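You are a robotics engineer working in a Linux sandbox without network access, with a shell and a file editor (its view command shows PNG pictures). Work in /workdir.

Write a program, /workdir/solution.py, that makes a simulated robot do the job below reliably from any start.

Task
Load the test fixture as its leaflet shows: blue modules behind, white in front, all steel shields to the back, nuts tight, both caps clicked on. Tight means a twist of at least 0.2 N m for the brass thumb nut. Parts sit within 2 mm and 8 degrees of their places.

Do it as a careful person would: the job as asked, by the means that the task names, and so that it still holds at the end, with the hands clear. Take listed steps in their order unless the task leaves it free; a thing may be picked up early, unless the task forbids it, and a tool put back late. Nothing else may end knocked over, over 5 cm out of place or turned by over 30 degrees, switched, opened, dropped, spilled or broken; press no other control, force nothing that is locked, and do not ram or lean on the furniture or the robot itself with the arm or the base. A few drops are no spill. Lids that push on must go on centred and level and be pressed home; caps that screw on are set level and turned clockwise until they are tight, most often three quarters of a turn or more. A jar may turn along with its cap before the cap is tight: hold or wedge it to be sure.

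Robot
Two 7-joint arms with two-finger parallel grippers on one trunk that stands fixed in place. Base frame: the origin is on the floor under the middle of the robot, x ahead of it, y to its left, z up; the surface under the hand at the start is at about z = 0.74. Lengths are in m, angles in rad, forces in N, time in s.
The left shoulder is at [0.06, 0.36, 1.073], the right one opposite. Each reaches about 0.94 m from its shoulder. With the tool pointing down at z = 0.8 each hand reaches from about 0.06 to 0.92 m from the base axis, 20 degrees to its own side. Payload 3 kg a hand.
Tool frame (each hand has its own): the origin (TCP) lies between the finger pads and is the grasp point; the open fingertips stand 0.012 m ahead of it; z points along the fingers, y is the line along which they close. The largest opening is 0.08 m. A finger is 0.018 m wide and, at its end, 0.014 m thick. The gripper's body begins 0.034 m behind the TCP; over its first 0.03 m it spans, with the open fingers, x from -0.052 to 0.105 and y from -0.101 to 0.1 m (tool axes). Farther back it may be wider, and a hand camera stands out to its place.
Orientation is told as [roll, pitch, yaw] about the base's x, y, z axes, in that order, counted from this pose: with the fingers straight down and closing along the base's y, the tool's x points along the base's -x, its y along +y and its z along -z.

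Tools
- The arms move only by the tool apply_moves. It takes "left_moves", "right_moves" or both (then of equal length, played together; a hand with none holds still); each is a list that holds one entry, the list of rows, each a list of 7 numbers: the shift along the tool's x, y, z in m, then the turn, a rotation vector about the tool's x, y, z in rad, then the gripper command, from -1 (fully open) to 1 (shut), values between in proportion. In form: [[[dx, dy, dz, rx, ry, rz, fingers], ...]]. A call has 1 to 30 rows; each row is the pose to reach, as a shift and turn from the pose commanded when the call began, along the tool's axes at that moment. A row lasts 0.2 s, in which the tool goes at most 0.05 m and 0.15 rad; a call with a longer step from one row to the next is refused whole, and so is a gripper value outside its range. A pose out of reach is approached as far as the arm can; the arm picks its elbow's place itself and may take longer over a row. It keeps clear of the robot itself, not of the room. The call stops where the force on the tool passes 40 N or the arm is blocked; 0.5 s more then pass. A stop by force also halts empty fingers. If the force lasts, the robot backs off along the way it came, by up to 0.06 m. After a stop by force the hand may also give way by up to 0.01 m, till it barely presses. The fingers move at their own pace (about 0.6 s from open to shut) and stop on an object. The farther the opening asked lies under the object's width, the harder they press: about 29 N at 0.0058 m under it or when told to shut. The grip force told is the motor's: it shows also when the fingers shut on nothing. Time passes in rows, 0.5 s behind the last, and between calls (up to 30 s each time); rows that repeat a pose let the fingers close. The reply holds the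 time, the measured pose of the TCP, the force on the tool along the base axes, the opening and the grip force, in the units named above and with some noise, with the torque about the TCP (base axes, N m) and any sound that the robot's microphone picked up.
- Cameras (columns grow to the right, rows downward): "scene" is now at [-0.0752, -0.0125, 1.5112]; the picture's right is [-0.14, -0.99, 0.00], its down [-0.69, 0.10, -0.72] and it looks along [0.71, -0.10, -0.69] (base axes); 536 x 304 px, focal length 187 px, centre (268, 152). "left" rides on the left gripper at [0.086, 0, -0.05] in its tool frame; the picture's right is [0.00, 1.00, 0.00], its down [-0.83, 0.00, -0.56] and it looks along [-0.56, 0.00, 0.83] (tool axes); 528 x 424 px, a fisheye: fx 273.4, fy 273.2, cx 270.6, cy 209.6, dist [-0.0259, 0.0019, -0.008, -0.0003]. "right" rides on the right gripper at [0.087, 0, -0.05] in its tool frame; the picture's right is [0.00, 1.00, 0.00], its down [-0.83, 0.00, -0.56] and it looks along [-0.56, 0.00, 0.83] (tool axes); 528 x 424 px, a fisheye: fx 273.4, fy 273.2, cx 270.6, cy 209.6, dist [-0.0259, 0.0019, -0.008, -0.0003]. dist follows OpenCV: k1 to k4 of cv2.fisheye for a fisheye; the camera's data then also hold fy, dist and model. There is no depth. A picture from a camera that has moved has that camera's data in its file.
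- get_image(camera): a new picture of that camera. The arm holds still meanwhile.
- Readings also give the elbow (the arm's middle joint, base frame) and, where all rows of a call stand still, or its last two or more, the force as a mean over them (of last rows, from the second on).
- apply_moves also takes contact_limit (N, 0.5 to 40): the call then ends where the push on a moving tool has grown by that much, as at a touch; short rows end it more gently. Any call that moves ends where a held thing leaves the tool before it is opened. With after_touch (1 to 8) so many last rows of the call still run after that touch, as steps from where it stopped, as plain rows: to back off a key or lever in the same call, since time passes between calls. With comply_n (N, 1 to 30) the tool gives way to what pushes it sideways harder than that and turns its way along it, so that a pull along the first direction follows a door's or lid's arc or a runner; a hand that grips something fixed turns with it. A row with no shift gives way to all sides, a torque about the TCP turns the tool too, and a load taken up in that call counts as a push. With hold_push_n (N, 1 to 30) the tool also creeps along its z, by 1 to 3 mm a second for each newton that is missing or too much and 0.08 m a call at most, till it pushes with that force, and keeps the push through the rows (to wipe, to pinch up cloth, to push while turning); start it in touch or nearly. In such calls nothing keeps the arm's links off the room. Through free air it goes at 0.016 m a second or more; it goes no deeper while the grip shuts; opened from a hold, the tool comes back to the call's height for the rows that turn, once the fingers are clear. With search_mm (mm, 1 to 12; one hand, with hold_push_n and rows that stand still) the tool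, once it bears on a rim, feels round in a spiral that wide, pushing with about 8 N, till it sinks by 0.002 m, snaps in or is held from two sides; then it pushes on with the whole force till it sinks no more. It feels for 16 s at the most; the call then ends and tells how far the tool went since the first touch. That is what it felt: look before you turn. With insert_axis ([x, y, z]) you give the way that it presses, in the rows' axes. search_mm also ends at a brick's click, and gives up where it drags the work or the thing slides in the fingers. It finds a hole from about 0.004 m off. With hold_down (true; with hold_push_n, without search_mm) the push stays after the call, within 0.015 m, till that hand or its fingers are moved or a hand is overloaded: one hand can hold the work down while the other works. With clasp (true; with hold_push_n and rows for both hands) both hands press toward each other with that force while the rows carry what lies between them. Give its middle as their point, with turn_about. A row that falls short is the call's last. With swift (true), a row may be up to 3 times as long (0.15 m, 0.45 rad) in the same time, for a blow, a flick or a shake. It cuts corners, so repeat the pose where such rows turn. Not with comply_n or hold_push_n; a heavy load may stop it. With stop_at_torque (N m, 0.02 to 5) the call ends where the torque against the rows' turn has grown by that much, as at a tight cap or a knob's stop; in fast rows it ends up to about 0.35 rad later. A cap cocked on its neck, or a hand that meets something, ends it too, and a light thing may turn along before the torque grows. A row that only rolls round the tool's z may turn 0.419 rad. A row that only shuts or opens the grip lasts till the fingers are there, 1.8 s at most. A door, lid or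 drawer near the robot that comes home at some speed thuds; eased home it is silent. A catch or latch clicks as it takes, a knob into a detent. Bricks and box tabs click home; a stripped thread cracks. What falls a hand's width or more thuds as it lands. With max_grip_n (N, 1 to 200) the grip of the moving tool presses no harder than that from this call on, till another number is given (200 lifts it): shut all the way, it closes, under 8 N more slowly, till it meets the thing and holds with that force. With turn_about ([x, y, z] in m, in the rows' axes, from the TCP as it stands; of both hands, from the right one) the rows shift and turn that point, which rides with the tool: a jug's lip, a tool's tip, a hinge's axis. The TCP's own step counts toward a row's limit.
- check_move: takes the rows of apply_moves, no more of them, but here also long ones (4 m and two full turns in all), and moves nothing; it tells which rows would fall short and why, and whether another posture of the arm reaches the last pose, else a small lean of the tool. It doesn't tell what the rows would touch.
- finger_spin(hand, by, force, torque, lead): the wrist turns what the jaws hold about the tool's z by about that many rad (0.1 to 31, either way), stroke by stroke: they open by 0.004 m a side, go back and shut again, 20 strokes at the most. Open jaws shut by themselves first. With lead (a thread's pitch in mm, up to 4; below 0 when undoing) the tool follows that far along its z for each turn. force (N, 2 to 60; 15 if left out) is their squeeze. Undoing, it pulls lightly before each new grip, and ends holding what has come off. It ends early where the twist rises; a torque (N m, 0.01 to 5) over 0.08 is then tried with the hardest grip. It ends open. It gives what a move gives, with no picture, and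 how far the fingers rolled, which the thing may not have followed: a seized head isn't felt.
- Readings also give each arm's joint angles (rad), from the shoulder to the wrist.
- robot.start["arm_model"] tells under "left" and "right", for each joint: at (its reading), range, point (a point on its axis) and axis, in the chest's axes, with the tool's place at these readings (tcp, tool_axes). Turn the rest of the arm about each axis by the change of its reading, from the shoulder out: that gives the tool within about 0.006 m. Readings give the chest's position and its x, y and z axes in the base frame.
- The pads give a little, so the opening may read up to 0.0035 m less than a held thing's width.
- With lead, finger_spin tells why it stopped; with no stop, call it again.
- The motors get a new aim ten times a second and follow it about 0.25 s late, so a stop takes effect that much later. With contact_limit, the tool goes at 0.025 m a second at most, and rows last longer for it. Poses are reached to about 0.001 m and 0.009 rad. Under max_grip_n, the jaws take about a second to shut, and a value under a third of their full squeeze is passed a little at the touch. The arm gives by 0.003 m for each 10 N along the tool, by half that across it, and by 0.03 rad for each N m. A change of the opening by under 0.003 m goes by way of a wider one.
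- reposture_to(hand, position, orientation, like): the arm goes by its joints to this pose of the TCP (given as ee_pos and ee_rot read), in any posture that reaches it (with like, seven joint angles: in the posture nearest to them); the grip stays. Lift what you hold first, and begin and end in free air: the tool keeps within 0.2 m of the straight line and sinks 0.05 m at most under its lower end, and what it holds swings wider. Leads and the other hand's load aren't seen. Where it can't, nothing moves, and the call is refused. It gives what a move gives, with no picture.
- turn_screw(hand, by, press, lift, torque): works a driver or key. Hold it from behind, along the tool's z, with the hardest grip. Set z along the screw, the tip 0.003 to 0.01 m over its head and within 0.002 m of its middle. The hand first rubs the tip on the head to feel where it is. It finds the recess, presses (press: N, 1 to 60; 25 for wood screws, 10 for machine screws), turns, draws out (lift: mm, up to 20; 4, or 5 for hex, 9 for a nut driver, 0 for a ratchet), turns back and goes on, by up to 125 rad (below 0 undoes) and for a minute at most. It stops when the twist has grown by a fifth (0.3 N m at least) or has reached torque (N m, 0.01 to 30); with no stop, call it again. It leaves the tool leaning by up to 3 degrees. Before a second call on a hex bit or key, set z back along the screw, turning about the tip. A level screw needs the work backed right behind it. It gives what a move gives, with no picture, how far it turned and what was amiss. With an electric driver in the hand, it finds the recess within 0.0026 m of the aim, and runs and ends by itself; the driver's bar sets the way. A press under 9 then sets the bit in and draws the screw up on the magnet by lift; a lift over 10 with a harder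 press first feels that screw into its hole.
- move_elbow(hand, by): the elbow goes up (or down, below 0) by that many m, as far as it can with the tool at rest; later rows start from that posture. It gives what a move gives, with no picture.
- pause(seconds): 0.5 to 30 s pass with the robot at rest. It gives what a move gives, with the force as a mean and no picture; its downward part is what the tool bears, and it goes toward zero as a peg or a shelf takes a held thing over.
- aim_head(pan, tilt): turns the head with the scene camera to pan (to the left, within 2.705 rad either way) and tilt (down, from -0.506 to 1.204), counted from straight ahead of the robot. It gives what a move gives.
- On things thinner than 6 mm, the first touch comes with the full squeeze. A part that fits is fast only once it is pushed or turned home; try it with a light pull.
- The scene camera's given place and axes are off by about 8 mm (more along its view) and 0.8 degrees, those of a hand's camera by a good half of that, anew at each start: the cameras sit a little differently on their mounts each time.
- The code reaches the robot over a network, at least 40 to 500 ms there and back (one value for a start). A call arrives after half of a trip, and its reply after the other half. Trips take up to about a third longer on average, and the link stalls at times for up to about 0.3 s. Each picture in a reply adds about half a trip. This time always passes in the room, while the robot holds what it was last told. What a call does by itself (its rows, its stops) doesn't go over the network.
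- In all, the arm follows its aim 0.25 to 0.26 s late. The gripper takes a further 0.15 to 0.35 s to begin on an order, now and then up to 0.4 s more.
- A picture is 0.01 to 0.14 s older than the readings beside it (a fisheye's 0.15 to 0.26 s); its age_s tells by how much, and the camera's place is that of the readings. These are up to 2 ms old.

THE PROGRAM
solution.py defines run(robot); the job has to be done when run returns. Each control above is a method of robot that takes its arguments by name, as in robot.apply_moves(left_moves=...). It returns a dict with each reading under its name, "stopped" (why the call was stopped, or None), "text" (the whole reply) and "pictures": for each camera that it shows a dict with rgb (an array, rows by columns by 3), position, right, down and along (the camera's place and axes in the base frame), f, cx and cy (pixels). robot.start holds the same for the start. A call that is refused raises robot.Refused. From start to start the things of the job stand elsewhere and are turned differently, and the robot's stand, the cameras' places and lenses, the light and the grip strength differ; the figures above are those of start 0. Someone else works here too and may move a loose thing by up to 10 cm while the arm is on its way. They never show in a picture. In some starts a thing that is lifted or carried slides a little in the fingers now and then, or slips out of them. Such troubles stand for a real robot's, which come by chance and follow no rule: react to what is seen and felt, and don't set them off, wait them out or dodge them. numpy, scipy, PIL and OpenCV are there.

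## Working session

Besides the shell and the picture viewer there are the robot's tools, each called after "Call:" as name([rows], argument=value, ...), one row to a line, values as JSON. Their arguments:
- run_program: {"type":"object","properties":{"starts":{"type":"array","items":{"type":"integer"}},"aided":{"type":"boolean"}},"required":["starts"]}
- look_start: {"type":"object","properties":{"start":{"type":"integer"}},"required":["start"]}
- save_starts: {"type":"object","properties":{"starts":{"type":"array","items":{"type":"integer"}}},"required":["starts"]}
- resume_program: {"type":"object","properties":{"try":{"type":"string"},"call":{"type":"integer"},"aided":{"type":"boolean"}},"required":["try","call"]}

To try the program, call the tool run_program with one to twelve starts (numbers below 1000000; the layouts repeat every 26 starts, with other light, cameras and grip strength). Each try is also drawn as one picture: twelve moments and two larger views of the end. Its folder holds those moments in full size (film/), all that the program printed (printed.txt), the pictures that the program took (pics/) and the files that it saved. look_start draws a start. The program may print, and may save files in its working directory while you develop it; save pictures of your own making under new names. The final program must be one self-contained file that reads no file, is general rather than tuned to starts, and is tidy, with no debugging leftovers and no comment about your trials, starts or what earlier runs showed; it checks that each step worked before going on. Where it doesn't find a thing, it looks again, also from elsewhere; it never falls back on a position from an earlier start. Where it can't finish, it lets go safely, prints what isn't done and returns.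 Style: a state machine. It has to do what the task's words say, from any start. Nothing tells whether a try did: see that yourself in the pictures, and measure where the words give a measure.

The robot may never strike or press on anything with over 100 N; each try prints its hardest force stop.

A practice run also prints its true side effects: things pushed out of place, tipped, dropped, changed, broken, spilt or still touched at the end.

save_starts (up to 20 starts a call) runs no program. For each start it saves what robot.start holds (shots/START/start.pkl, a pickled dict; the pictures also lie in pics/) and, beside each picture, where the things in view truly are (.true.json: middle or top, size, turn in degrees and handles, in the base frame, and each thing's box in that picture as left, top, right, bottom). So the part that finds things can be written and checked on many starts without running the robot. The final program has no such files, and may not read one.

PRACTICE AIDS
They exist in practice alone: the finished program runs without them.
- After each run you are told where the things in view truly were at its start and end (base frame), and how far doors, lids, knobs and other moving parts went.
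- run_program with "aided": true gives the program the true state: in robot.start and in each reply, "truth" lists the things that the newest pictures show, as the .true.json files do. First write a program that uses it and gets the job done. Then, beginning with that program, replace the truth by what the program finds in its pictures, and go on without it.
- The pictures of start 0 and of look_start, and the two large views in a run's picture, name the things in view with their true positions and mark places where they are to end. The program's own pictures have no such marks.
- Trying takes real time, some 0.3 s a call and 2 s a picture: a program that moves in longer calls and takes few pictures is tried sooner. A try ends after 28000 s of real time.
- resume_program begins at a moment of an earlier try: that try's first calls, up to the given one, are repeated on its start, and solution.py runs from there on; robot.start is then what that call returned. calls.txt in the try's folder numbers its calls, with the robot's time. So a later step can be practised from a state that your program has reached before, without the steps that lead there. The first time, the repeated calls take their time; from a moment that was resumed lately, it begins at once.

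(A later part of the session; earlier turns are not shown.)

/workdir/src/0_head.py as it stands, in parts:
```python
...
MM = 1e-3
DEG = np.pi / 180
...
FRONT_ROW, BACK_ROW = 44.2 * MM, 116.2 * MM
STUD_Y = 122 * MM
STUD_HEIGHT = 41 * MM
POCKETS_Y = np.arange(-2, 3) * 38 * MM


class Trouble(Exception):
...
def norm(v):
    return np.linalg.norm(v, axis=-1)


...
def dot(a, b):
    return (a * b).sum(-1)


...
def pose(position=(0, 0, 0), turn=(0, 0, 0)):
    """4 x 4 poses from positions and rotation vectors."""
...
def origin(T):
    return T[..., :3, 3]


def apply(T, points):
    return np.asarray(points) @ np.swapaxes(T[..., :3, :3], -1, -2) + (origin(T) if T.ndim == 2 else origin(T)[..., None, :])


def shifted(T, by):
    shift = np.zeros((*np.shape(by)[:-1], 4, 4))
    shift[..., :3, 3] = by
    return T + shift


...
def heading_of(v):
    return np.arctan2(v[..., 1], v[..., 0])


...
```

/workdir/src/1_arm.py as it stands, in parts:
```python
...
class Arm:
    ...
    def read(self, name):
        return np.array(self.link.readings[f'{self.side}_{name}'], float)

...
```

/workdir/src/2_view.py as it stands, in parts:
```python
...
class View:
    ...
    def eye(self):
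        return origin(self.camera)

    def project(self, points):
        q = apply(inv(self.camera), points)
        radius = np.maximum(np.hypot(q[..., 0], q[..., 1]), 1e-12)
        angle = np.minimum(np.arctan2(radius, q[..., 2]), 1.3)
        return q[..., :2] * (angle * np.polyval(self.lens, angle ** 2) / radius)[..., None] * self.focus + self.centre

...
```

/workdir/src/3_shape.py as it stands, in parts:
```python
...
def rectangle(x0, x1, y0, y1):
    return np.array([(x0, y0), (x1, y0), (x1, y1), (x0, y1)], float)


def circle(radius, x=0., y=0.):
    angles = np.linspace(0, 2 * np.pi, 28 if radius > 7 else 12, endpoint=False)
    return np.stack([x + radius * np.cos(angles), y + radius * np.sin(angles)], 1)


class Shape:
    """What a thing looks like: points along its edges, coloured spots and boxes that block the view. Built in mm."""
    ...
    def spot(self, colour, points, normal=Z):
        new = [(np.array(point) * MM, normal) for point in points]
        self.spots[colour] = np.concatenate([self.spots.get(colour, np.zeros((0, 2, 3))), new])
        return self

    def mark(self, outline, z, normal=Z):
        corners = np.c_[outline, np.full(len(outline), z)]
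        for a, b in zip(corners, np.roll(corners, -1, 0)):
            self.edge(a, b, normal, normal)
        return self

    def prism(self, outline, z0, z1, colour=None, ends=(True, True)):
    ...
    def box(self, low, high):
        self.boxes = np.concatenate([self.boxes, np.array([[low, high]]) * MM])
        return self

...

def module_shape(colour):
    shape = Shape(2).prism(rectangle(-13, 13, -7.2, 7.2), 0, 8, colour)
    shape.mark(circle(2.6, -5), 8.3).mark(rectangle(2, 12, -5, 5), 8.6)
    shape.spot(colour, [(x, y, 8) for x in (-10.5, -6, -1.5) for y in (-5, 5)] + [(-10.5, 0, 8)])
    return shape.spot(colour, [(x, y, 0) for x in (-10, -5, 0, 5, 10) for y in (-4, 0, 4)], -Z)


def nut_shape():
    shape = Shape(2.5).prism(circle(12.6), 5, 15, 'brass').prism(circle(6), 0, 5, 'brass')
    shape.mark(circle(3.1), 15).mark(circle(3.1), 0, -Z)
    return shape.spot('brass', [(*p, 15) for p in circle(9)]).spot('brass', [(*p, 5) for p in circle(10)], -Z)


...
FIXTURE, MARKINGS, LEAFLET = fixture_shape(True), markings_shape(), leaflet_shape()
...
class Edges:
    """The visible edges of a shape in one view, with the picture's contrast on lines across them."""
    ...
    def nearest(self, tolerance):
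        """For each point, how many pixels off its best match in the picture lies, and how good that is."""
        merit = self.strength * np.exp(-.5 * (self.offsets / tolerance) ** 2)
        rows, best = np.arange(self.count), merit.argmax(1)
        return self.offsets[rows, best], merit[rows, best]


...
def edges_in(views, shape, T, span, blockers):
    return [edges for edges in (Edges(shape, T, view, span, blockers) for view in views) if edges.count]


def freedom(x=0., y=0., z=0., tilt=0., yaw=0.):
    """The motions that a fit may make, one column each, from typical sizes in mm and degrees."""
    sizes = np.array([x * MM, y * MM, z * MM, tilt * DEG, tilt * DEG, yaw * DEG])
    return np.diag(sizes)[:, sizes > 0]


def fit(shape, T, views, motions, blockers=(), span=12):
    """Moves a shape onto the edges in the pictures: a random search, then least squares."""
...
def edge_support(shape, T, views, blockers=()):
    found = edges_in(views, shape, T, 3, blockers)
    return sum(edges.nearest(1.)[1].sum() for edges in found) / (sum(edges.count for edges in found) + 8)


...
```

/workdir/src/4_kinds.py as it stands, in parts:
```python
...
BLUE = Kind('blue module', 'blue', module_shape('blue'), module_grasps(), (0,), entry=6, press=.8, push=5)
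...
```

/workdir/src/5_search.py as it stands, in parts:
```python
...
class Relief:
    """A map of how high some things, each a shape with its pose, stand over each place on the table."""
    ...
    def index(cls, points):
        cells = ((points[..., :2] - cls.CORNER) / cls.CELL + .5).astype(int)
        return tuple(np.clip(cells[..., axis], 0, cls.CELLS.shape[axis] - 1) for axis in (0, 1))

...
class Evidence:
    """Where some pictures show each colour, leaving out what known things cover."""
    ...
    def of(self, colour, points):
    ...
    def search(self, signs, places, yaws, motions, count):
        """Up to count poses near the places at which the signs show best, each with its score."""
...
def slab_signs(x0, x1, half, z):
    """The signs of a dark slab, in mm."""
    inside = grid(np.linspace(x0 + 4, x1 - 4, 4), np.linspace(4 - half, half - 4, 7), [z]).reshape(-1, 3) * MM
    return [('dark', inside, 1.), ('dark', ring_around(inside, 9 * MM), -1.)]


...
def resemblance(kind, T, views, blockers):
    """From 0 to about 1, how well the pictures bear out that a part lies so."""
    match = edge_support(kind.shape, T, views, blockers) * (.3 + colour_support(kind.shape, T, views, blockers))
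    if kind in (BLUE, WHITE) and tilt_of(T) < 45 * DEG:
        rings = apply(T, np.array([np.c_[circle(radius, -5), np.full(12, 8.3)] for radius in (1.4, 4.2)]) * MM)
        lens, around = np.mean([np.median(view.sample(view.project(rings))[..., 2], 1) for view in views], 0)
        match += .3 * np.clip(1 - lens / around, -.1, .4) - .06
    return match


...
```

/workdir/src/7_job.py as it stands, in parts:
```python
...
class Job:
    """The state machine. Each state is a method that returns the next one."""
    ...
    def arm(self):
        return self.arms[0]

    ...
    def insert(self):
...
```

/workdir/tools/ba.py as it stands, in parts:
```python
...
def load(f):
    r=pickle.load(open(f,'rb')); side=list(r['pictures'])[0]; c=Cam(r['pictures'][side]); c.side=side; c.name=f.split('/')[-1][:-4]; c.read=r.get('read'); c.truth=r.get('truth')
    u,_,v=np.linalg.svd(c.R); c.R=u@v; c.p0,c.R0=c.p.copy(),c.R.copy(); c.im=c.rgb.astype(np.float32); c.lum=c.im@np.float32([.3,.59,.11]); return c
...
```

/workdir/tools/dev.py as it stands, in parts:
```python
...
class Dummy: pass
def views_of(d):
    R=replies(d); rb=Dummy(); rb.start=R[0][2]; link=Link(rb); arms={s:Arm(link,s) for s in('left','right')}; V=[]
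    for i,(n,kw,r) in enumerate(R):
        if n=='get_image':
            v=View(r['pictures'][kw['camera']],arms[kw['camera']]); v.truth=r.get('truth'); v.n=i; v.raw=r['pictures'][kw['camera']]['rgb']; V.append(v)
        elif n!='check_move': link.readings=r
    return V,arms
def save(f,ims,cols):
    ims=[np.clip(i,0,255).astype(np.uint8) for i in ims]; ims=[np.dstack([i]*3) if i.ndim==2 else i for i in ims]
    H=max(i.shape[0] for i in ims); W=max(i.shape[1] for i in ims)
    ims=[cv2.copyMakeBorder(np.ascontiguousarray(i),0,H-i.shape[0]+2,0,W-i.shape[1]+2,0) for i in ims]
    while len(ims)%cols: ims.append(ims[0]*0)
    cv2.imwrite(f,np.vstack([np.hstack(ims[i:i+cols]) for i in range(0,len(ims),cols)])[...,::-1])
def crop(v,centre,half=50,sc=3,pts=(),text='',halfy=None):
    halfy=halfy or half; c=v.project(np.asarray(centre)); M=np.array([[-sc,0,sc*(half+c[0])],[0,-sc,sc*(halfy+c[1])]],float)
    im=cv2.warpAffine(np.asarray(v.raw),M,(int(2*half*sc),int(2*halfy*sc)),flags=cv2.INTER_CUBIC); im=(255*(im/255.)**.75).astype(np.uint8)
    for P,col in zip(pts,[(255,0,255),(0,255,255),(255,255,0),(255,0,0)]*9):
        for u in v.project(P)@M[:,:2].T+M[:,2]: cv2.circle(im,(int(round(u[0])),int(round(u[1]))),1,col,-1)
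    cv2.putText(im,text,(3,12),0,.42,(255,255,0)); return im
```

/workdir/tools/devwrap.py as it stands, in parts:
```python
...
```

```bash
            if r.get('stopped') or r.get('heard'): print('      #%d' % s.n, (r.get('stopped') or '')[:44], r.get('heard') or '', *[r.get(k[:-5] + 'wrist_force') for k in kw if k.endswith('moves')])
            _pk.dump((name, kw, {k: v for k, v in r.items() if k != 'text'}), s._f); s._f.flush(); return r
        return f
_K = dict(NEST=NEST, CONTACT=CONTACT, BLUE=BLUE, WHITE=WHITE, NUT=NUT, RED=RED, YELLOW=YELLOW); _N = {id(v): k for k, v in _K.items()}
def _dump(j):
    return dict(fixture=j.fixture, fur=[(s is LEAFLET, T) for s, T in j.furniture], loose=[(_N[id(p.kind)], p.pose) for p in j.loose], part=j.loose.index(j.part) if j.part in j.loose else None,
                places=[{k: v for k, v in p.__dict__.items() if k not in ('kind', 'nest')} for p in j.places], place=j.places.index(j.place), arms=[(a.side, a.mount, a.balance, a.opening, a.aim) for a in j.arms],
                carry=j.carry and {k: (v.side if k == 'arm' else v) for k, v in j.carry.__dict__.items()}, holding=j.holding)
def _load(j, d, inset):
    j.fixture = d['fixture']; j.furniture = [(LEAFLET if l else TRAY, T) for l, T in d['fur']]; j.loose = [Part(_K[k], T) for k, T in d['loose']]; j.part = None if d['part'] is None else j.loose[d['part']]
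    for p, q in zip(j.places, d['places']): p.__dict__.update(q)
    j.place = j.places[d['place']]; A = {a.side: a for a in j.arms}; j.arms = [A[a[0]] for a in d['arms']]; j.inset = inset; j.first_views = None; j.calibrated = True; j.holding = d['holding']
    for a, q in zip(j.arms, d['arms']): a.mount, a.balance, a.opening, a.aim = q[1:]
    if d['carry']: j.carry = Carry.__new__(Carry); j.carry.__dict__.update(d['carry']); j.carry.arm = A[j.carry.arm]
def _true(kind, T):
    c = apply(T, kind.middle); L = [t for t in REC.truth or [] if all(w in t['name'] for w in kind.name.split()) and norm(np.array(t['centre']) - c) < .03]
    return 'at %s yaw %.1f tilt %.1f' % (c * 1e3, heading_of(T[:3, 0]) / DEG, tilt_of(T) / DEG) + ''.join(' TRUE%s y%.0f t%.0f' % ((np.array(t['centre']) - c) * 1e3, t['yaw'] + 90, t['tilt']) for t in L)
def _wrap(name):
    f = getattr(Job, name)
    def g(j):
        n = REC.n; _pk.dump((n, name, _dump(j)), _SF); _SF.flush(); part = j.part; t = _time.process_time()
        for k in ('match', 'hover', 'slid', 'short'): j.__dict__.pop(k, 0)
        try: return f(j)
        finally:
            o = ['%s=%s' % (k, np.round(np.array(j.__dict__[k]) * (1e3 if k == 'short' else 1), 2).tolist()) for k in ('match', 'hover', 'slid', 'short') if k in j.__dict__]
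            if name in ('inspect', 'check') and part: o.append(_true(part.kind, part.pose))
            if name in ('align', 'check_grasp'): o.append(_true(part.kind, j.arm.pose @ inv(j.carry.grasp)))
            if name == 'pick': o.append('w %.1f g %.0f' % (j.arm.width * 1e3, j.arm.read('grip_force')))
            if name == 'calibrate': o.append('%s %.1f' % (origin(j.fixture) * 1e3, heading_of(j.fixture[:3, 0]) * 1e3))
            if name == 'survey': o.append(' '.join(_N[id(p.kind)][:2] + ('!' if tilt_of(p.pose) > .01 else '') for p in j.loose) + ' fur %d' % len(j.furniture)); np.save('inset.npy', j.inset.astype(np.float16))
            if name == 'plan' and j.carry:
                c = j.carry; G = c.grasp; o.append('%s %s head %.0f z %s at %s -> %s %.0f' % (c.arm.side, 'final' if c.final else 'via', heading_of((part.pose @ G)[:3, 1]) / DEG - 90, np.arcsin(G[:2, 2]) / DEG, origin(G) * 1e3, origin(c.target)[:2] * 1e3, heading_of(c.target[:3, 0]) / DEG))
            if o: print('  #%d-%d t%.0f c%.0f %s' % (n, REC.n, j.link.readings['time_s'], _time.process_time() - t, name), *o)
    setattr(Job, name, g)
_run = run
def run(robot):
    global REC, _SF
    for _n in 'locate calibrate survey choose inspect plan pick transport set_down check_grasp align insert check fasten recover review'.split():
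        if hasattr(Job, _n): _wrap(_n)
    _t = Spanner.tighten
    def tighten(s):
        r = _t(s); print('    tighten', s.arm.side, len(s.stroke) * 3, 'turns %.1f' % (s.turned / 6.283), *['%.0f' % (t * 100) for t in s.torques]); return r
    Spanner.tighten = tighten
    REC = _Rec(robot); _SF = open('states.pkl', 'wb'); out = _sys.stdout; _sys.stdout = open('log.txt', 'w', buffering=1)
    try: _run(REC)
    except Exception: print(_tb.format_exc())
    finally: print('cpu', round(_time.process_time()), 'calls', REC.n); _sys.stdout = out
E
cat > tools/mk.sh <<'E'
cd /workdir && cat src/[0-9]*.py tools/devwrap.py > solution.py && python3 -c "import solution"
E
sh tools/mk.sh; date
```

```text
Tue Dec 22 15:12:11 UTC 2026
```

Call:
run_program(starts=[1], aided=true)

```text
start 1: the program ran to its end; ended at 1364 s after 654 calls; force stops 1, the hardest at 40 N; side effects: none; picture: runs/024_start1/film.png
truly, at the start (base frame, m): nest bar middle [0.901, -0.251, 0.749], turned -91.0 degrees; contact bar middle [0.743, -0.383, 0.746], turned -98.0 degrees; blue sensor module middle [0.841, 0.377, 0.748], turned -96.0 degrees; blue sensor module middle [0.837, 0.336, 0.748], turned -96.0 degrees; blue sensor module middle [0.832, 0.296, 0.748], turned -96.0 degrees; blue sensor module middle [0.828, 0.255, 0.748], turned -96.0 degrees; blue sensor module middle [0.824, 0.214, 0.748], turned -96.0 degrees; nest bar middle [0.828, -0.371, 0.749], turned -93.0 degrees; contact bar middle [0.676, -0.282, 0.746], turned -94.0 degrees; white sensor module middle [0.789, 0.382, 0.748], turned 84.0 degrees; white sensor module middle [0.785, 0.342, 0.748], turned 84.0 degrees; white sensor module middle [0.781, 0.301, 0.748], turned 84.0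 degrees; white sensor module middle [0.776, 0.26, 0.748], turned 84.0 degrees; white sensor module middle [0.772, 0.219, 0.748], turned 84.0 degrees; brass thumb nut middle [0.592, 0.275, 0.747], turned -94.0 degrees; brass thumb nut middle [0.656, 0.146, 0.747], turned -55.0 degrees
truly, at the end (base frame, m): nest bar middle [0.85, -0.051, 0.763], turned -90.0 degrees; contact bar middle [0.743, -0.383, 0.746], turned -98.0 degrees; blue sensor module middle [0.841, 0.375, 0.748], turned -96.0 degrees; blue sensor module middle [0.576, -0.043, 0.744], turned -151.0 degrees; blue sensor module middle [0.85, -0.052, 0.766], turned -90.0 degrees; blue sensor module middle [0.85, -0.09, 0.766], turned -90.0 degrees; blue sensor module middle [0.849, -0.128, 0.766], turned -89.0 degrees; nest bar middle [0.777, -0.05, 0.763], turned -90.0 degrees; contact bar middle [0.676, -0.282, 0.746], turned -94.0 degrees; white sensor module middle [0.79, 0.381, 0.748], turned 84.0 degrees; white sensor module middle [0.785, 0.34, 0.748], turned 84.0 degrees; white sensor module middle [0.781, 0.299, 0.748], turned 84.0 degrees; white sensor module middle [0.777, 0.258, 0.748], turned 84.0 degrees; white sensor module middle [0.772, 0.217, 0.748], turned 84.0 degrees; brass thumb nut middle [0.592, 0.275, 0.747], turned -94.0 degrees; brass thumb nut middle [0.656, 0.146, 0.747], turned -55.0 degrees
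```

```bash
cd /workdir; cut -c1-170 runs/024_start1/log.txt
```

```text
  #18-48 t98 c3 calibrate [733.8 -50.4 753.6] -0.8
  #48-65 t132 c13 survey NE NE CO CO BL BL BL BL BL NU NU NU NU WH WH WH WH WH RE YE fur 1
  #65-69 t151 c3 inspect match=0.6 at [ 901.5 -251.2  748.1] yaw -0.8 tilt 0.0 TRUE[-0.5  0.2  0.9] y-1 t0
  #69-69 t151 c0 plan right final head -1 z [20.  0.] at [   0.  -122.    23.9] -> [850.  -50.5] -0
  #69-73 t161 c0 pick hover=[1.0, 0.44] w 23.7 g 37
  #74-80 t178 c1 align match=0.63 at [850.5 -49.2 815.8] yaw 0.2 tilt 0.1 TRUE[-0.5  0.2  1.2] y0 t0
  #80-84 t188 c0 insert short=-0.17
  #84-88 t194 c1 check match=[0.68, 0.33, 0.28] at [850.  -50.6 761.5] yaw 0.0 tilt 0.7 TRUE[-1.   0.6  1.5] y0 t0
back nest bar: done
  #88-92 t202 c1 inspect match=0.68 at [ 828.4 -370.8  748.1] yaw -3.0 tilt 0.0 TRUE[-0.4 -0.2  0.9] y-3 t0
  #92-92 t202 c0 plan right final head -3 z [5. 0.] at [   0.  -122.    22.2] -> [778.  -50.4] -0
  #92-96 t209 c0 pick hover=[0.37, 0.53] w 23.7 g 37
  #97-103 t226 c1 align match=0.7 at [777.5 -50.6 815.8] yaw 0.2 tilt 0.1 TRUE[-0.5  0.6  1.2] y0 t0
  #103-107 t236 c0 insert short=-0.13
  #107-111 t242 c1 check match=[0.77, 0.8, -0.1] at [778.  -50.  761.1] yaw 0.1 tilt 1.1 TRUE[-1.   0.   1.9] y0 t0
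front nest bar: done
  #111-116 t255 c2 inspect match=0.73 at [825.6 213.6 745.7] yaw -6.9 tilt 4.3 TRUE[-1.6  0.4  2.3] y-6 t0
  #116-116 t255 c0 plan left via head -7 z [5. 0.] at [ 0.   0.  14.5] -> [678.  22.] -90
      #119 stopped in row 8 (left hand): the force on t  [0.2, 0.3, -0.2]
  #116-119 t263 c0 pick hover=[2.57, 0.66] w 25.5 g 0
no. 1 blue module: the fingers met something on the way down
  #119-123 t269 c2 inspect match=0.79 at [825.6 214.4 746.4] yaw -5.3 tilt 1.4 TRUE[-1.6 -0.4  1.6] y-6 t0
  #123-123 t269 c0 plan left via head -5 z [5. 0.] at [ 0.   0.  14.5] -> [678.  22.] -90
      #127 stopped in row 1 (left hand): the force on t  [-0.3, 0.2, 1.1]
  #123-127 t277 c0 pick hover=[0.9, 0.74] w 14.1 g 37
      #129 stopped in row 6 (left hand): the force on t  [-0.2, 0.2, -0.9]
  #131-135 t291 c2 inspect match=0.66 at [678.7  24.  741.6] yaw -89.4 tilt 2.1 TRUE[-0.7  0.   2.4] y-90 t0
  #135-135 t291 c0 plan right via head -269 z [-0.  0.] at [ 0.  0. 16.] -> [644.  22.] -90
  #135-140 t308 c0 pick hover=[2.53, 0.48] w 14.0 g 36
  #144-148 t320 c3 inspect match=0.69 at [646.8  21.2 741.7] yaw -90.1 tilt 4.7 TRUE[-0.8 -0.2  2.3] y-90 t0
  #148-148 t320 c0 plan right via head 90 z [-5.  0.] at [ 0.   0.  14.5] -> [644.  22.] -90
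  #148-152 t329 c0 pick hover=[0.78, 0.64] w 13.9 g 37
  #156-160 t342 c3 inspect match=0.66 at [644.8  22.  741.7] yaw -89.6 tilt 5.8 TRUE[-0.8 -0.   2.3] y-90 t0
  #160-160 t342 c0 plan left via head -90 z [-5.  0.] at [ 0.   0.  14.5] -> [644.  22.] -90
  #160-165 t358 c0 pick hover=[3.09, 0.68] w 14.3 g 37
  #169-173 t371 c2 inspect match=0.69 at [645.9  21.9 741.9] yaw -91.0 tilt 3.8 TRUE[-0.9  0.1  2.1] y270 t0
  #173-173 t371 c0 plan right via head 89 z [-0.  0.] at [ 0.  0. 16.] -> [644.  22.] -90
  #173-176 t382 c0 pick hover=[3.51, 0.36] w 25.3 g 0
no. 1 blue module: the part seems to have been moved
  #176-180 t388 c3 inspect match=0.66 at [645.5  22.8 741.6] yaw -90.0 tilt 4.8 TRUE[-0.5 -0.8  2.4] y270 t0
  #180-180 t388 c0 plan left via head -90 z [-5.  0.] at [ 0.   0.  14.5] -> [644.  22.] -90
  #180-185 t404 c0 pick hover=[2.7, 0.65] w 13.9 g 37
  #189-193 t417 c2 inspect match=0.69 at [645.6  21.  741.7] yaw -89.5 tilt 3.9 TRUE[-1.6  0.   2.3] y270 t0
  #193-193 t417 c0 plan right via head -270 z [-0.  0.] at [ 0.  0. 16.] -> [644.  22.] -90
  #193-198 t433 c0 pick hover=[3.86, 0.41] w 14.1 g 37
  #202-206 t445 c3 inspect match=0.67 at [644.2  22.9 741.6] yaw -90.1 tilt 5.6 TRUE[-0.2  0.1  2.4] y270 t0
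  #206-206 t445 c0 plan left via head -90 z [-5.  0.] at [ 0.   0.  16.7] -> [644.  22.] -90
  #206-211 t462 c0 pick hover=[3.1, 0.68] w 14.2 g 37
  #215-219 t475 c1 inspect match=0.63 at [645.7  22.5 743.6] yaw -90.6 tilt 0.0 TRUE[-0.7 -0.5  0.4] y-90 t0
  #219-219 t475 c0 plan right final head 89 z [25. -0.] at [ 0.   0.  16.5] -> [ 849.3 -126.6] -0
  #219-225 t489 c0 pick hover=[2.84, 0.59] w 13.9 g 37
  #226-227 t495 c0 check_grasp slid=1.21 at [ 849.9 -126.1  776.1] yaw -0.2 tilt 0.1 TRUE[0.1 0.1 1.9] y0 t0
      #229 stopped in row 5 (right hand): the force on   [-0.7, 0.0, -0.1]
      #231 stopped in row 5 (right hand): the force on   [1.3, -0.1, 0.7]
  #227-235 t507 c0 insert short=-0.5
  #235-239 t513 c1 check match=[0.74, 0.78, -1.53] at [ 849.8 -127.3  763.7] yaw 0.7 tilt 1.6 TRUE[-0.8  0.3  2.3] y0 t0
no. 1 blue module: done
  #239-245 t528 c2 inspect match=0.74 at [829.7 254.7 746.1] yaw -6.4 tilt 3.9 TRUE[-1.7  0.3  1.9] y-6 t0
  #245-245 t528 c0 plan left via head -6 z [5. 0.] at [ 0.   0.  14.5] -> [678.  22.] -90
      #248 stopped in row 8 (left hand): the force on t  [1.3, -0.1, -0.6]
  #245-249 t537 c0 pick hover=[0.75, 0.68] w 14.2 g 37
  #253-257 t552 c2 inspect match=0.68 at [679.1  23.1 741.7] yaw -88.6 tilt 6.1 TRUE[-1.1 -0.1  2.3] y-90 t0
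  #257-257 t552 c0 plan left via head -89 z [-15.   0.] at [ 0.   0.  17.9] -> [644.  22.] -90
  #257-261 t561 c0 pick hover=[1.03, 0.7] w 13.8 g 38
  #265-269 t574 c1 inspect match=0.62 at [645.   22.3 743.6] yaw -90.8 tilt 0.0 TRUE[-1.  -0.3  0.4] y270 t0
  #269-269 t574 c0 plan right final head 89 z [20. -0.] at [ 0.   0.  16.2] -> [849.7 -88.9] -0
  #269-275 t588 c0 pick hover=[4.19, 0.51] w 14.1 g 37
  #276-277 t594 c0 check_grasp slid=1.47 at [848.4 -89.4 777.5] yaw -0.2 tilt 0.1 TRUE[0.6 0.4 1.5] y0 t0
  #277-281 t600 c0 insert short=-0.9
  #281-285 t605 c1 check match=[0.76, 0.69, -2.08] at [849.4 -89.7 763.5] yaw 0.5 tilt 0.2 TRUE[0.6 0.7 2.5] y0 t0
no. 2 blue module: done
  #285-291 t621 c3 inspect match=0.76 at [834.3 294.9 746.1] yaw -7.5 tilt 3.5 TRUE[-1.3  0.1  1.9] y-6 t0
  #291-291 t621 c1 plan left via head -8 z [15.  0.] at [ 0.   0.  15.7] -> [678.  22.] -90
  #291-295 t631 c0 pick hover=[1.96, 0.73] w 14.3 g 37
  #299-303 t647 c2 inspect match=0.63 at [679.   23.4 741.6] yaw -90.5 tilt 1.5 TRUE[-1.  -0.4  2.4] y270 t0
  #303-303 t647 c0 plan right via head 89 z [-0.  0.] at [ 0.  0. 16.] -> [644.  22.] -90
  #303-308 t662 c0 pick hover=[2.47, 0.47] w 14.2 g 37
  #312-316 t674 c2 inspect match=0.66 at [644.7  21.9 741.8] yaw -89.2 tilt 5.9 TRUE[-0.7  0.1  2.2] y-89 t0
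  #316-316 t674 c0 plan left via head -89 z [-10.   0.] at [ 0.   0.  15.2] -> [644.  22.] -90
  #316-321 t690 c0 pick hover=[2.84, 0.66] w 14.2 g 37
  #325-329 t703 c2 inspect match=0.66 at [646.   21.6 741.8] yaw -91.1 tilt 1.8 TRUE[-1.   0.4  2.2] y270 t0
  #329-329 t703 c0 plan right via head 89 z [-0.  0.] at [ 0.  0. 16.] -> [644.  22.] -90
  #329-334 t719 c0 pick hover=[2.41, 0.52] w 14.0 g 37
  #338-342 t732 c2 inspect match=0.66 at [644.8  21.9 741.6] yaw -90.8 tilt 5.1 TRUE[-0.8  0.1  2.4] y270 t0
  #342-342 t732 c0 plan right via head 89 z [-5.  0.] at [ 0.   0.  14.5] -> [644.  22.] -90
  #342-346 t740 c0 pick hover=[0.33, 0.66] w 14.3 g 37
  #350-354 t753 c3 inspect match=0.67 at [644.7  22.5 741.8] yaw -89.8 tilt 6.1 TRUE[-0.7 -0.5  2.2] y-90 t0
  #354-354 t753 c0 plan left via head -90 z [-10.   0.] at [ 0.   0.  15.2] -> [644.  22.] -90
  #354-359 t769 c0 pick hover=[3.49, 0.67] w 14.2 g 37
  #363-367 t782 c2 inspect match=0.67 at [644.6  22.  741.8] yaw -89.6 tilt 2.4 TRUE[-0.6  0.   2.2] y270 t0
  #367-367 t782 c0 plan right via head -270 z [-0.  0.] at [ 0.  0. 16.] -> [644.  22.] -90
  #367-372 t798 c0 pick hover=[1.07, 0.48] w 14.0 g 37
  #376-380 t811 c3 inspect match=0.65 at [644.4  22.7 741.6] yaw -88.4 tilt 5.3 TRUE[-0.4  0.3  2.4] y-89 t0
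  #380-380 t811 c0 plan left via head -89 z [0. 0.] at [ 0.  0. 16.] -> [644.  22.] -90
  #380-385 t827 c0 pick hover=[2.99, 0.67] w 14.0 g 37
  #389-393 t840 c1 inspect match=0.65 at [645.1  21.4 743.6] yaw -90.6 tilt 0.0 TRUE[-1.1 -0.4  0.4] y-90 t0
  #393-393 t840 c0 plan right final head 89 z [25. -0.] at [ 0.   0.  16.5] -> [849.6 -51.2] -0
  #393-399 t854 c0 pick hover=[3.25, 0.55] w 14.0 g 37
  #400-401 t861 c0 check_grasp slid=1.78 at [850.4 -51.6 776.7] yaw -0.1 tilt 0.2 TRUE[ 0.6 -0.4  1.3] y0 t0
      #403 stopped in row 4 (right hand): the force on   [-0.2, 0.6, 1.0]
      #405 stopped in row 5 (right hand): the force on   [0.0, -0.4, 0.9]
  #401-409 t873 c0 insert short=-0.5
  #409-413 t879 c1 check match=[0.68, 1.25, -1.95] at [851.  -52.3 763.6] yaw -0.3 tilt 0.5 TRUE[-1.   0.3  2.4] y0 t0
no. 3 blue module: done
  #413-419 t895 c3 inspect match=0.76 at [842.9 376.  746.2] yaw -5.9 tilt 1.0 TRUE[-1.9  0.   1.8] y-6 t0
no. 4 blue module: the part lies elsewhere than it did
  #419-423 t902 c0 inspect match=0.63 at [844.6 374.7 743.6] yaw -6.3 tilt 0.0 TRUE[-3.6  1.3  4.4] y-6 t0
no. 4 blue module: no hand can take the part where it lies
  #423-427 t909 c2 inspect match=0.59 at [844.6 374.8 743.6] yaw -6.4 tilt 0.0 TRUE[-3.6  1.2  4.4] y-6 t0
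no. 4 blue module: no hand can take the part where it lies
  #427-431 t917 c2 inspect match=0.58 at [844.6 374.9 743.6] yaw -6.6 tilt 0.0 TRUE[-3.6  1.1  4.4] y-6 t0
no. 4 blue module: no hand can take the part where it lies
  #431-435 t925 c2 inspect match=0.72 at [838.4 334.5 746.2] yaw -8.8 tilt 4.6 TRUE[-1.4  0.5  1.8] y-6 t0
no. 4 blue module: the part lies elsewhere than it did
  #435-439 t932 c3 inspect match=0.71 at [838.7 334.4 745.6] yaw -7.3 tilt 2.8 TRUE[-1.7  0.6  2.4] y-6 t0
  #439-439 t932 c1 plan left via head -7 z [15.  0.] at [ 0.   0.  15.7] -> [678.  22.] -90
      #442 stopped in row 8 (left hand): the force on t  [0.8, -0.2, 1.2]
  #439-443 t942 c0 pick hover=[1.94, 0.69] w 13.9 g 36
  #447-451 t959 c2 inspect match=0.67 at [678.8  22.6 741.7] yaw -90.2 tilt 0.9 TRUE[-0.8  0.4  2.3] y-89 t0
  #451-451 t959 c0 plan right via head 90 z [-5.  0.] at [ 0.   0.  16.7] -> [644.  22.] -90
  #451-456 t974 c0 pick hover=[2.99, 0.5] w 14.2 g 37
  #460-464 t987 c3 inspect match=0.67 at [647.3  19.4 742.2] yaw -90.4 tilt 6.2 TRUE[-0.3 -0.4  1.8] y269 t0
  #464-464 t987 c0 plan right via head 90 z [-10.   0.] at [ 0.   0.  15.2] -> [644.  22.] -90
  #464-468 t996 c0 pick hover=[0.3, 0.66] w 14.4 g 37
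  #472-476 t1008 c3 inspect match=0.69 at [646.   22.4 741.8] yaw -89.3 tilt 5.8 TRUE[ 0.  -0.4  2.2] y-90 t0
  #476-476 t1008 c0 plan right via head -269 z [-10.   0.] at [ 0.   0.  15.2] -> [644.  22.] -90
  #476-480 t1018 c0 pick hover=[0.79, 0.67] w 14.0 g 37
  #484-488 t1030 c3 inspect match=0.66 at [645.4  21.3 742.3] yaw -91.4 tilt 7.0 TRUE[-0.4 -0.3  1.7] y270 t0
  #488-488 t1030 c0 plan left via head -91 z [-10.   0.] at [ 0.   0.  17.4] -> [644.  22.] -60
  #488-493 t1047 c0 pick hover=[2.0, 0.66] w 14.1 g 37
  #497-501 t1060 c2 inspect match=0.68 at [645.   22.1 741.5] yaw -59.7 tilt 6.3 TRUE[-1.  -0.1  2.5] y-60 t0
  #501-501 t1060 c0 plan left via head -60 z [-15.   0.] at [ 0.   0.  17.9] -> [644.  22.] -60
  #501-505 t1069 c0 pick hover=[0.81, 0.67] w 14.2 g 37
  #509-513 t1082 c2 inspect match=0.68 at [643.7  24.7 741.7] yaw -59.6 tilt 6.0 TRUE[-1.7  0.3  2.3] y-60 t0
  #513-513 t1082 c0 plan left via head -60 z [5. 0.] at [ 0.   0.  16.7] -> [644.  22.] -60
  #513-517 t1090 c0 pick hover=[1.04, 0.7] w 14.1 g 38
  #521-525 t1102 c2 inspect match=0.63 at [644.5  23.1 742.1] yaw -60.1 tilt 3.4 TRUE[-1.5 -0.1  1.9] y-60 t0
  #525-525 t1102 c0 plan left via head -60 z [-10.   0.] at [ 0.   0.  17.4] -> [644.  22.] -60
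  #525-529 t1110 c0 pick hover=[0.23, 0.66] w 14.2 g 38
  #533-537 t1122 c2 inspect match=0.67 at [645.5  22.7 741.5] yaw -59.9 tilt 4.5 TRUE[-1.5  0.3  2.5] y-61 t0
  #537-537 t1122 c0 plan right via head -240 z [15. -0.] at [ 0.   0.  17.9] -> [644.  22.] -90
  #537-542 t1138 c0 pick hover=[3.32, 0.58] w 14.0 g 37
  #546-550 t1152 c3 inspect match=0.67 at [644.3  22.7 742. ] yaw -90.0 tilt 6.2 TRUE[-0.3 -0.7  2. ] y270 t0
  #550-550 t1152 c0 plan right via head 90 z [-15.   0.] at [ 0.   0.  15.7] -> [644.  22.] -90
  #550-554 t1160 c0 pick hover=[1.27, 0.7] w 13.9 g 37
  #558-562 t1173 c2 inspect match=0.67 at [645.5  21.5 741.9] yaw -89.9 tilt 6.4 TRUE[-0.5  0.5  2.1] y-90 t0
  #562-562 t1173 c0 plan left via head -90 z [15.  0.] at [ 0.   0.  17.9] -> [644.  22.] -60
      #566 stopped in row 8 (left hand): the force on t  [0.6, 0.9, 0.7]
  #562-567 t1189 c0 pick hover=[2.08, 0.56] w 14.0 g 37
  #571-575 t1202 c2 inspect match=0.68 at [644.7  21.6 741.7] yaw -59.1 tilt 2.5 TRUE[-1.7  0.4  2.3] y-59 t0
  #575-575 t1202 c0 plan right via head -239 z [ 5. -0.] at [ 0.   0.  16.7] -> [644.  22.] -90
  #575-580 t1217 c0 pick hover=[2.2, 0.51] w 14.3 g 38
  #584-588 t1231 c2 inspect match=0.67 at [645.8  23.5 741.9] yaw -89.3 tilt 5.6 TRUE[-0.8 -0.5  2.1] y-90 t0
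  #588-588 t1231 c0 plan right via head -269 z [-10.   0.] at [ 0.   0.  15.2] -> [644.  22.] -90
  #588-592 t1239 c0 pick hover=[0.7, 0.7] w 14.1 g 37
  #596-600 t1252 c2 inspect match=0.69 at [646.   22.5 741.6] yaw -89.3 tilt 5.7 TRUE[-1.  -0.5  2.4] y-89 t0
  #600-600 t1252 c0 plan right via head -269 z [ 5. -0.] at [ 0.   0.  16.7] -> [644.  22.] -90
  #600-604 t1260 c0 pick hover=[0.52, 0.63] w 14.1 g 36
  #608-612 t1273 c3 inspect match=0.69 at [645.2  22.2 741.6] yaw -90.0 tilt 5.6 TRUE[-0.2 -0.2  2.4] y-90 t0
  #612-612 t1273 c0 plan right via head 90 z [ 5. -0.] at [ 0.   0.  16.7] -> [644.  22.] -90
  #612-616 t1281 c0 pick hover=[0.84, 0.72] w 14.1 g 37
  #620-624 t1294 c3 inspect match=0.65 at [644.6  21.5 742.3] yaw -91.6 tilt 7.1 TRUE[-0.6 -0.5  1.7] y270 t0
  #624-624 t1294 c0 plan right via head 89 z [-5.  0.] at [ 0.   0.  16.7] -> [644.  22.] -90
  #624-628 t1303 c0 pick hover=[0.93, 0.66] w 14.2 g 37
  #632-636 t1316 c3 inspect match=0.67 at [644.   22.6 741.4] yaw -90.3 tilt 5.3 TRUE[-0.  -0.6  2.6] y270 t0
  #636-636 t1316 c0 plan left via head -90 z [-15.   0.] at [ 0.   0.  17.9] -> [644.  22.] -60
  #636-641 t1332 c0 pick hover=[3.01, 0.68] w 14.0 g 38
  #645-649 t1346 c2 inspect match=0.7 at [645.2  21.1 741.8] yaw -59.9 tilt 6.1 TRUE[-1.2 -0.1  2.2] y-60 t0
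  #649-649 t1346 c0 plan right via head -240 z [-5.  0.] at [ 0.   0.  16.7] -> [644.  22.] -90
  #649-652 t1358 c0 pick hover=[0.85, -0.05] w 25.3 g 0
no. 4 blue module: the part seems to have been moved
Not done: no. 4 blue module, no. 5 blue module, no. 1 white module, no. 2 white module, no. 3 white module, no. 4 white module, no. 5 white module, back contact bar, fron
cpu 159 calls 654
```

```bash
cd /workdir && cat >> tools/dev.py <<'E'
exec(open('/workdir/tools/devwrap.py').read().split('def _wrap')[0]); np.set_printoptions(precision=2)
def states(d):
    f=open(sorted(glob.glob('/workdir/runs/%s*'%d))[0]+'/states.pkl','rb'); out=[]
    while True:
        try: out.append(pickle.load(f))
        except Exception: return out
class Run:
    def __init__(s,d):
        s.dir=sorted(glob.glob('/workdir/runs/%s*'%d))[0]; s.V,s.A=views_of(s.dir); s.S=states(d)
        for side,mount,bal,*_ in s.S[-1][2]['arms']: s.A[side].mount,s.A[side].balance=mount,bal
        s.F=s.S[-1][2]['fixture']
    def views(s,a,b): return [v for v in s.V if a<v.n<=b]
    def job(s,n,name=None):
        st=[x for x in s.S if x[0]==n and name in (None,x[1])][-1]; rb=Dummy(); rb.start=s.A['left'].link.readings; j=Job(rb); j.arms=list(s.A.values()); _load(j,st[2],np.load(s.dir+'/inset.npy').astype(float)); return j
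    def steps(s,name):
        for a,b in zip(s.S,s.S[1:]+[(1e9,)]):
            if a[1]==name: yield a[0],s.job(a[0],name),s.views(a[0],b[0])
def overlay(kind,T,v,c=None,h=None,text='',size=130):
    c=apply(T,kind.middle) if c is None else c; h=(h or 7)/norm(v.eye-c); e=Edges(kind.shape,T,v,3); return crop(v,c,h,size/h,[apply(T,e.points)],halfy=h*.75,text=text)
E
cat > tools/t7.py <<'E'
exec(open('tools/dev.py').read())
R=Run('024'); ims=[]
for a,b,p in ((215,219,[.6455,.022,.745]),(219,225,[.6455,.022,.745]),(235,239,[.8495,-.127,.767]),(111,116,[.772,.219,.749]),(239,245,[.776,.26,.749])):
    for v in R.views(a,b): h=6/norm(v.eye-p); ims.append(crop(v,p,h,150/h))
save('view/a.png',ims,5)
E
python3 tools/t7.py
```

```text
(no output)
```

View /workdir/view/a.png

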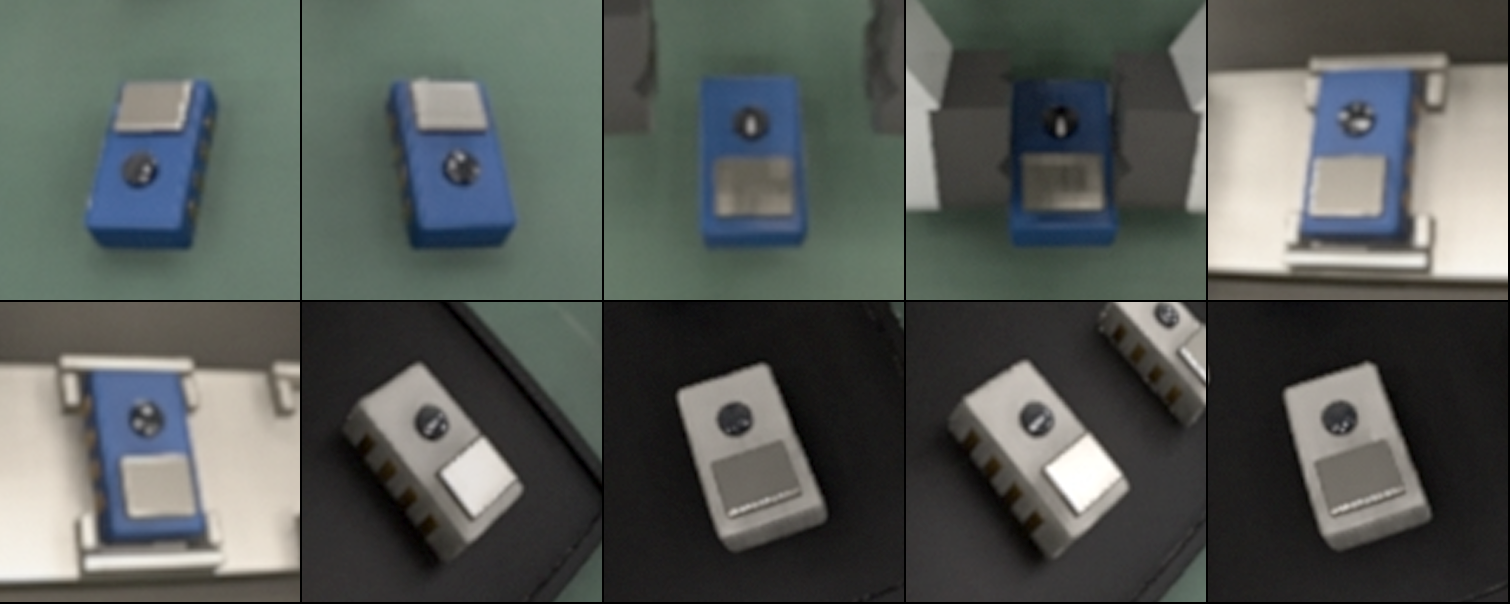

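```bash
cd /workdir && cat > tools/t7.py <<'E'
exec(open('tools/dev.py').read())
R=Run('024'); G=[]
ins=list(R.steps('inspect'))
for n,j,vs in R.steps('pick'):
    if j.part.kind is BLUE and n<640:
        before=[x for x in ins if x[0]<n][-1][2]; T=j.part.pose
        G.append([pose([*origin(T)[:2],.744 if origin(T)[0]>.75 else .74],heading_of(T[:3,0])*Z),before+vs[:1]])
G=G[::2]; print(len(G))
def sh(p):
    return Shape(2).prism(rectangle(-p[0],p[0],-p[1],p[1]),p[10],p[2]).mark(circle(p[3],p[4]),max(p[5],p[2])).mark(rectangle(p[6],p[7],-p[8],p[8]),max(p[9],p[2]))
p=np.array([13,7.2,6.5,2.6,-5,7,2,11,5,7.5,0.])
def sc(p): s=sh(p); return np.mean([edge_support(s,T,vs) for T,vs in G])
for it in range(6):
    for g in G: g[0]=fit(sh(p),g[0],g[1],freedom(1,1,0,0,3))
    for i in range(len(p)):
        c=[p+d*np.eye(len(p))[i]*(1 if it<3 else .4) for d in (-.8,-.3,0,.3,.8)]; p=max(c,key=sc)
    print(p,sc(p))
print(np.array([origin(fit(sh(p),T,vs[:2],freedom(1,1,2,0,3)))-origin(T) for T,vs in G]).T*1e3,[g[1][0].arm.side[0] for g in G])
E
python3 tools/t7.py
```

```text
20
[13.   7.2  5.7  2.3 -4.2  7.3  2.  11.   5.3  7.5 -0.3] 0.6354007113919591
[13.   7.2  5.4  2.6 -3.9  6.5  2.  11.   5.6  7.5 -0.3] 0.6694257202636403
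[13.   7.2  5.4  2.9 -3.9  6.2  2.  11.   5.6  7.5 -0.3] 0.6798196019463545
[12.88  7.32  5.4   2.9  -4.02  6.2   2.   11.12  5.48  7.38 -0.42] 0.690587415592493
[12.88  7.32  5.28  2.9  -4.02  6.2   2.   11.12  5.48  7.38 -0.54] 0.6948614601915186
[12.88  7.32  5.28  2.9  -4.02  6.2   2.   11.12  5.48  7.38 -0.66] 0.695079952146296
[[-0.45  0.06 -0.14 -0.09 -0.14 -0.62  0.03  0.04  0.11 -0.11 -0.12 -0.35 -0.03 -0.15 -0.18  0.12 -0.13 -0.09 -0.08 -0.13]
 [ 0.27  0.09  0.12  0.1  -0.07  0.55  0.23  0.1   0.13  0.1   0.04  0.45 -0.17 -0.05  0.13  0.14  0.03 -0.12  0.07  0.19]
 [ 0.6   0.05 -0.15 -0.23  0.07  0.87  0.15  0.07  0.11 -0.01 -0.06  0.5   0.31  0.13  0.26  0.14 -0.11  0.23 -0.09 -0.44]] ['l', 'l', 'r', 'r', 'r', 'l', 'l', 'l', 'l', 'r', 'r', 'l', 'r', 'r', 'l', 'l', 'r', 'r', 'r', 'r']
```

```bash
cd /workdir && cat > tools/t8.py <<'E'
exec(open('tools/dev.py').read())
from scipy.optimize import least_squares
# bundle: free marks (screws, discs) + mounts + optional lens terms
R=Run(sys.argv[1]); V=R.views(0,65); F=R.F; arms=list(R.A.values())
marks=[(Shape(5).mark(circle(3.8),0),F@pose(np.array([x,y,.5])*MM),1) for x in (-10,140) for y in (-140,140)]+[(Shape(5).mark(circle(13),0).prism(circle(4),0,13,ends=(0,0)),F@pose([0,y,0]),1) for y in (-.055,.055)]
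marks+=[(Shape(4).prism(circle(3),0,34,ends=(0,0)),F@pose([x,y,.002]),0) for x in (FRONT_ROW,BACK_ROW) for y in (-STUD_Y,STUD_Y)]
m0=[a.mount.copy() for a in arms]; f0={v:(v.focus.copy(),v.centre.copy()) for v in V}
for lens in (0,1):
    def adopt(x):
        for i,a in enumerate(arms): a.mount=m0[i]@pose(x[9*i:9*i+3]*1e-3,x[9*i+3:9*i+6]*1e-3)
        for v in V: i=arms.index(v.arm); v.focus=f0[v][0]*(1+lens*x[9*i+6]*1e-3); v.centre=f0[v][1]+lens*x[9*i+7:9*i+9]
        return [shifted(T,x[18+3*k:21+3*k]*1e-3*[1,1,z]) for k,(s,T,z) in enumerate(marks)]
    x=np.zeros(18+3*len(marks))
    for it in range(3):
        Ts=adopt(x); E=[(k,e,*e.nearest(1.2)) for k,T in enumerate(Ts) for e in edges_in(V,marks[k][0],T,4,())]
        def res(x):
            Ts=adopt(x); return np.r_[np.concatenate([(dot(e.view.project(apply(Ts[k],e.points))-e.pixels,e.across)-o)*np.sqrt(m) for k,e,o,m in E]),x*.02]
        s=least_squares(res,x,loss='soft_l1',f_scale=.4,diff_step=None,max_nfev=6); x=s.x
    Ts=adopt(x); print('lens',lens,'cost',s.cost,len(s.fun)); print(x[:18].reshape(2,9)); print(np.array([origin(T) for T in Ts]).T*1e3)
E
python3 tools/t8.py 024
```

```text
lens 0 cost 397.133666706458 4571
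[[ 0.09  0.18  0.1   0.75 -0.65  0.14 -0.    0.    0.  ]
 [-0.01  0.22  0.13  1.15  0.19  0.28  0.    0.   -0.  ]]
[[ 723.75  723.92  873.15  872.87  733.76  733.89  777.66  777.91  849.63  849.76]
 [-190.47   89.3  -190.58   89.07 -105.39    4.48 -172.16   71.4  -172.31   71.23]
 [ 754.08  754.39  753.98  754.53  753.63  753.73  755.64  755.64  755.64  755.64]]
lens 1 cost 391.87524914465973 4567
[[ 0.05  0.27  0.24 -0.52 -3.67 -0.36 -0.59 -0.85  0.42]
 [-0.18  0.33 -0.34  0.36  8.69  0.42  2.04  1.96  0.29]]
[[ 723.83  723.85  873.1   872.93  733.76  733.87  777.69  777.86  849.64  849.75]
 [-190.48   89.31 -190.5    89.06 -105.38    4.47 -172.12   71.4  -172.21   71.28]
 [ 754.05  754.39  754.01  754.43  753.7   753.77  755.64  755.64  755.64  755.64]]
```

```bash
cd /workdir && python3 - <<'E'
p='src/3_shape.py'; s=open(p).read()
a=s.index('def module_shape'); b=s.index('def nut_shape')
s=s[:a]+'''def module_shape(colour):
    shape = Shape(2).prism(rectangle(-12.9, 12.9, -7.3, 7.3), 0, 5.7, colour)
    shape.mark(circle(2.9, LENS_X), 6.6).mark(rectangle(2, 11.1, -5.5, 5.5), 7.7).box((-7, -5.5, 5), (11.1, 5.5, 6.8))
    shape.spot(colour, [(x, y, 6) for x in (-10.5, -6, -1) for y in (-5.3, 5.3)] + [(-10, 0, 6)])
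    return shape.spot(colour, [(x, y, 0) for x in (-10, -5, 0, 5, 10) for y in (-3, 0, 3)], -Z)


'''+s[b:]
open(p,'w').write(s)
p='src/0_head.py'; s=open(p).read()
s=s.replace("POCKETS_Y = np.arange(-2, 3) * 38 * MM\n","POCKETS_Y = np.arange(-2, 3) * 38 * MM\nLENS_X = -4       # mm from a module's middle; its shield is on the other side\n"); open(p,'w').write(s)
p='src/5_search.py'; s=open(p).read()
s=s.replace("np.c_[circle(radius, -5), np.full(12, 8.3)] for radius in (1.4, 4.2)","np.c_[circle(radius, LENS_X), np.full(12, 6.6)] for radius in (2, 4.6)"); open(p,'w').write(s)
E
cat > tools/t7.py <<'E'
exec(open('tools/dev.py').read())
R=Run('024'); G=[]
G=[[pose([.9015,-.2512,.7396],-.8*DEG*Z),R.views(65,73)],[pose([.8284,-.3708,.7396],-3*DEG*Z),R.views(88,96)],[pose([.8498,-.0505,.7536]),R.views(84,88)+R.views(107,111)+R.views(235,239)+R.views(281,285)],[pose([.7776,-.0503,.7536]),R.views(107,111)+R.views(235,239)+R.views(281,285)]]
def sh(p):
    s=Shape(7).prism(rectangle(-p[0],p[0],-p[1],p[1]),0,p[2]); s.spacing=3.5
    for side in (-1,1):
        y=side*(p[1]+p[3])/2; h=(p[3]-p[1])/2
        s.prism(rectangle(-p[0],p[0],y-h,y+h),0,p[4]).mark(circle(p[5],0,side*122),p[4])
        for y in POCKETS_Y/MM: s.prism(rectangle(side*p[6]-p[7],side*p[6]+p[7],y-p[8],y+p[8]),p[2],p[9],ends=(False,True))
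    return s
p=np.array([17,110,8,134,17,3.75,15.4,1.4,10.8,11.5])
def sc(p): s=sh(p); return np.mean([edge_support(s,T,vs) for T,vs in G])
print(sc(p))
for it in range(4):
    for g in G: g[0]=fit(sh(p),g[0],g[1],freedom(1,1,0,0,.3))
    for i in range(len(p)):
        c=[p+d*np.eye(len(p))[i]*(1 if it<2 else .4) for d in (-.8,-.3,0,.3,.8)]; p=max(c,key=sc)
    print(p,sc(p))
print(np.array([origin(fit(sh(p),T,vs,freedom(1,1,2,0,.3))) for T,vs in G])*1e3)
S=R.views(48,65); j=R.job(65); ev=Evidence(S,[(FIXTURE,R.F)]+j.furniture)
places = np.insert(Relief.CELLS[::3, ::3][j.inset[::3, ::3] > 0], 2, .74, 1)
print([(m,origin(T),heading_of(T[:3,0])/DEG) for m,T in ev.search(slab_signs(-55,55,113,4),places,range(0,180,15),freedom(5,16,yaw=2.5),2)])
P=np.insert(Relief.CELLS,2,.744,-1)
ims=[ev.of('dark',P)[::-1,::-1]*255]+[v.raw[::-1,::-1]*1.8 for v in R.views(245,249)[:1]]
save('view/a.png',ims,2)
E
python3 tools/t7.py
```

```text
0.5659901780681229
[ 17.   109.7    7.2  134.    16.7    3.45  15.4    1.4   10.8   11.5 ] 0.5920631982393427
[ 17.3  110.     7.2  134.    16.7    3.45  15.4    1.4   10.8   11.5 ] 0.5995160962997053
[ 17.18 109.88   6.88 134.    16.58   3.45  15.28   1.52  10.8   11.18] 0.6070299352785291
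[ 17.18 109.88   6.88 134.    16.46   3.45  15.16   1.64  10.92  11.18] 0.6121558567291321
[[ 902.02 -251.2   739.77]
 [ 828.85 -371.01  739.7 ]
 [ 849.54  -50.97  753.77]
 [ 777.57  -50.23  753.57]]
[(np.float64(0.8217227643369815), array([0.8 , 0.3 , 0.74]), np.float64(-6.2964438239756095)), (np.float64(0.21408511590935375), array([ 0.78, -0.33,  0.74]), np.float64(87.95887011583088))]
```

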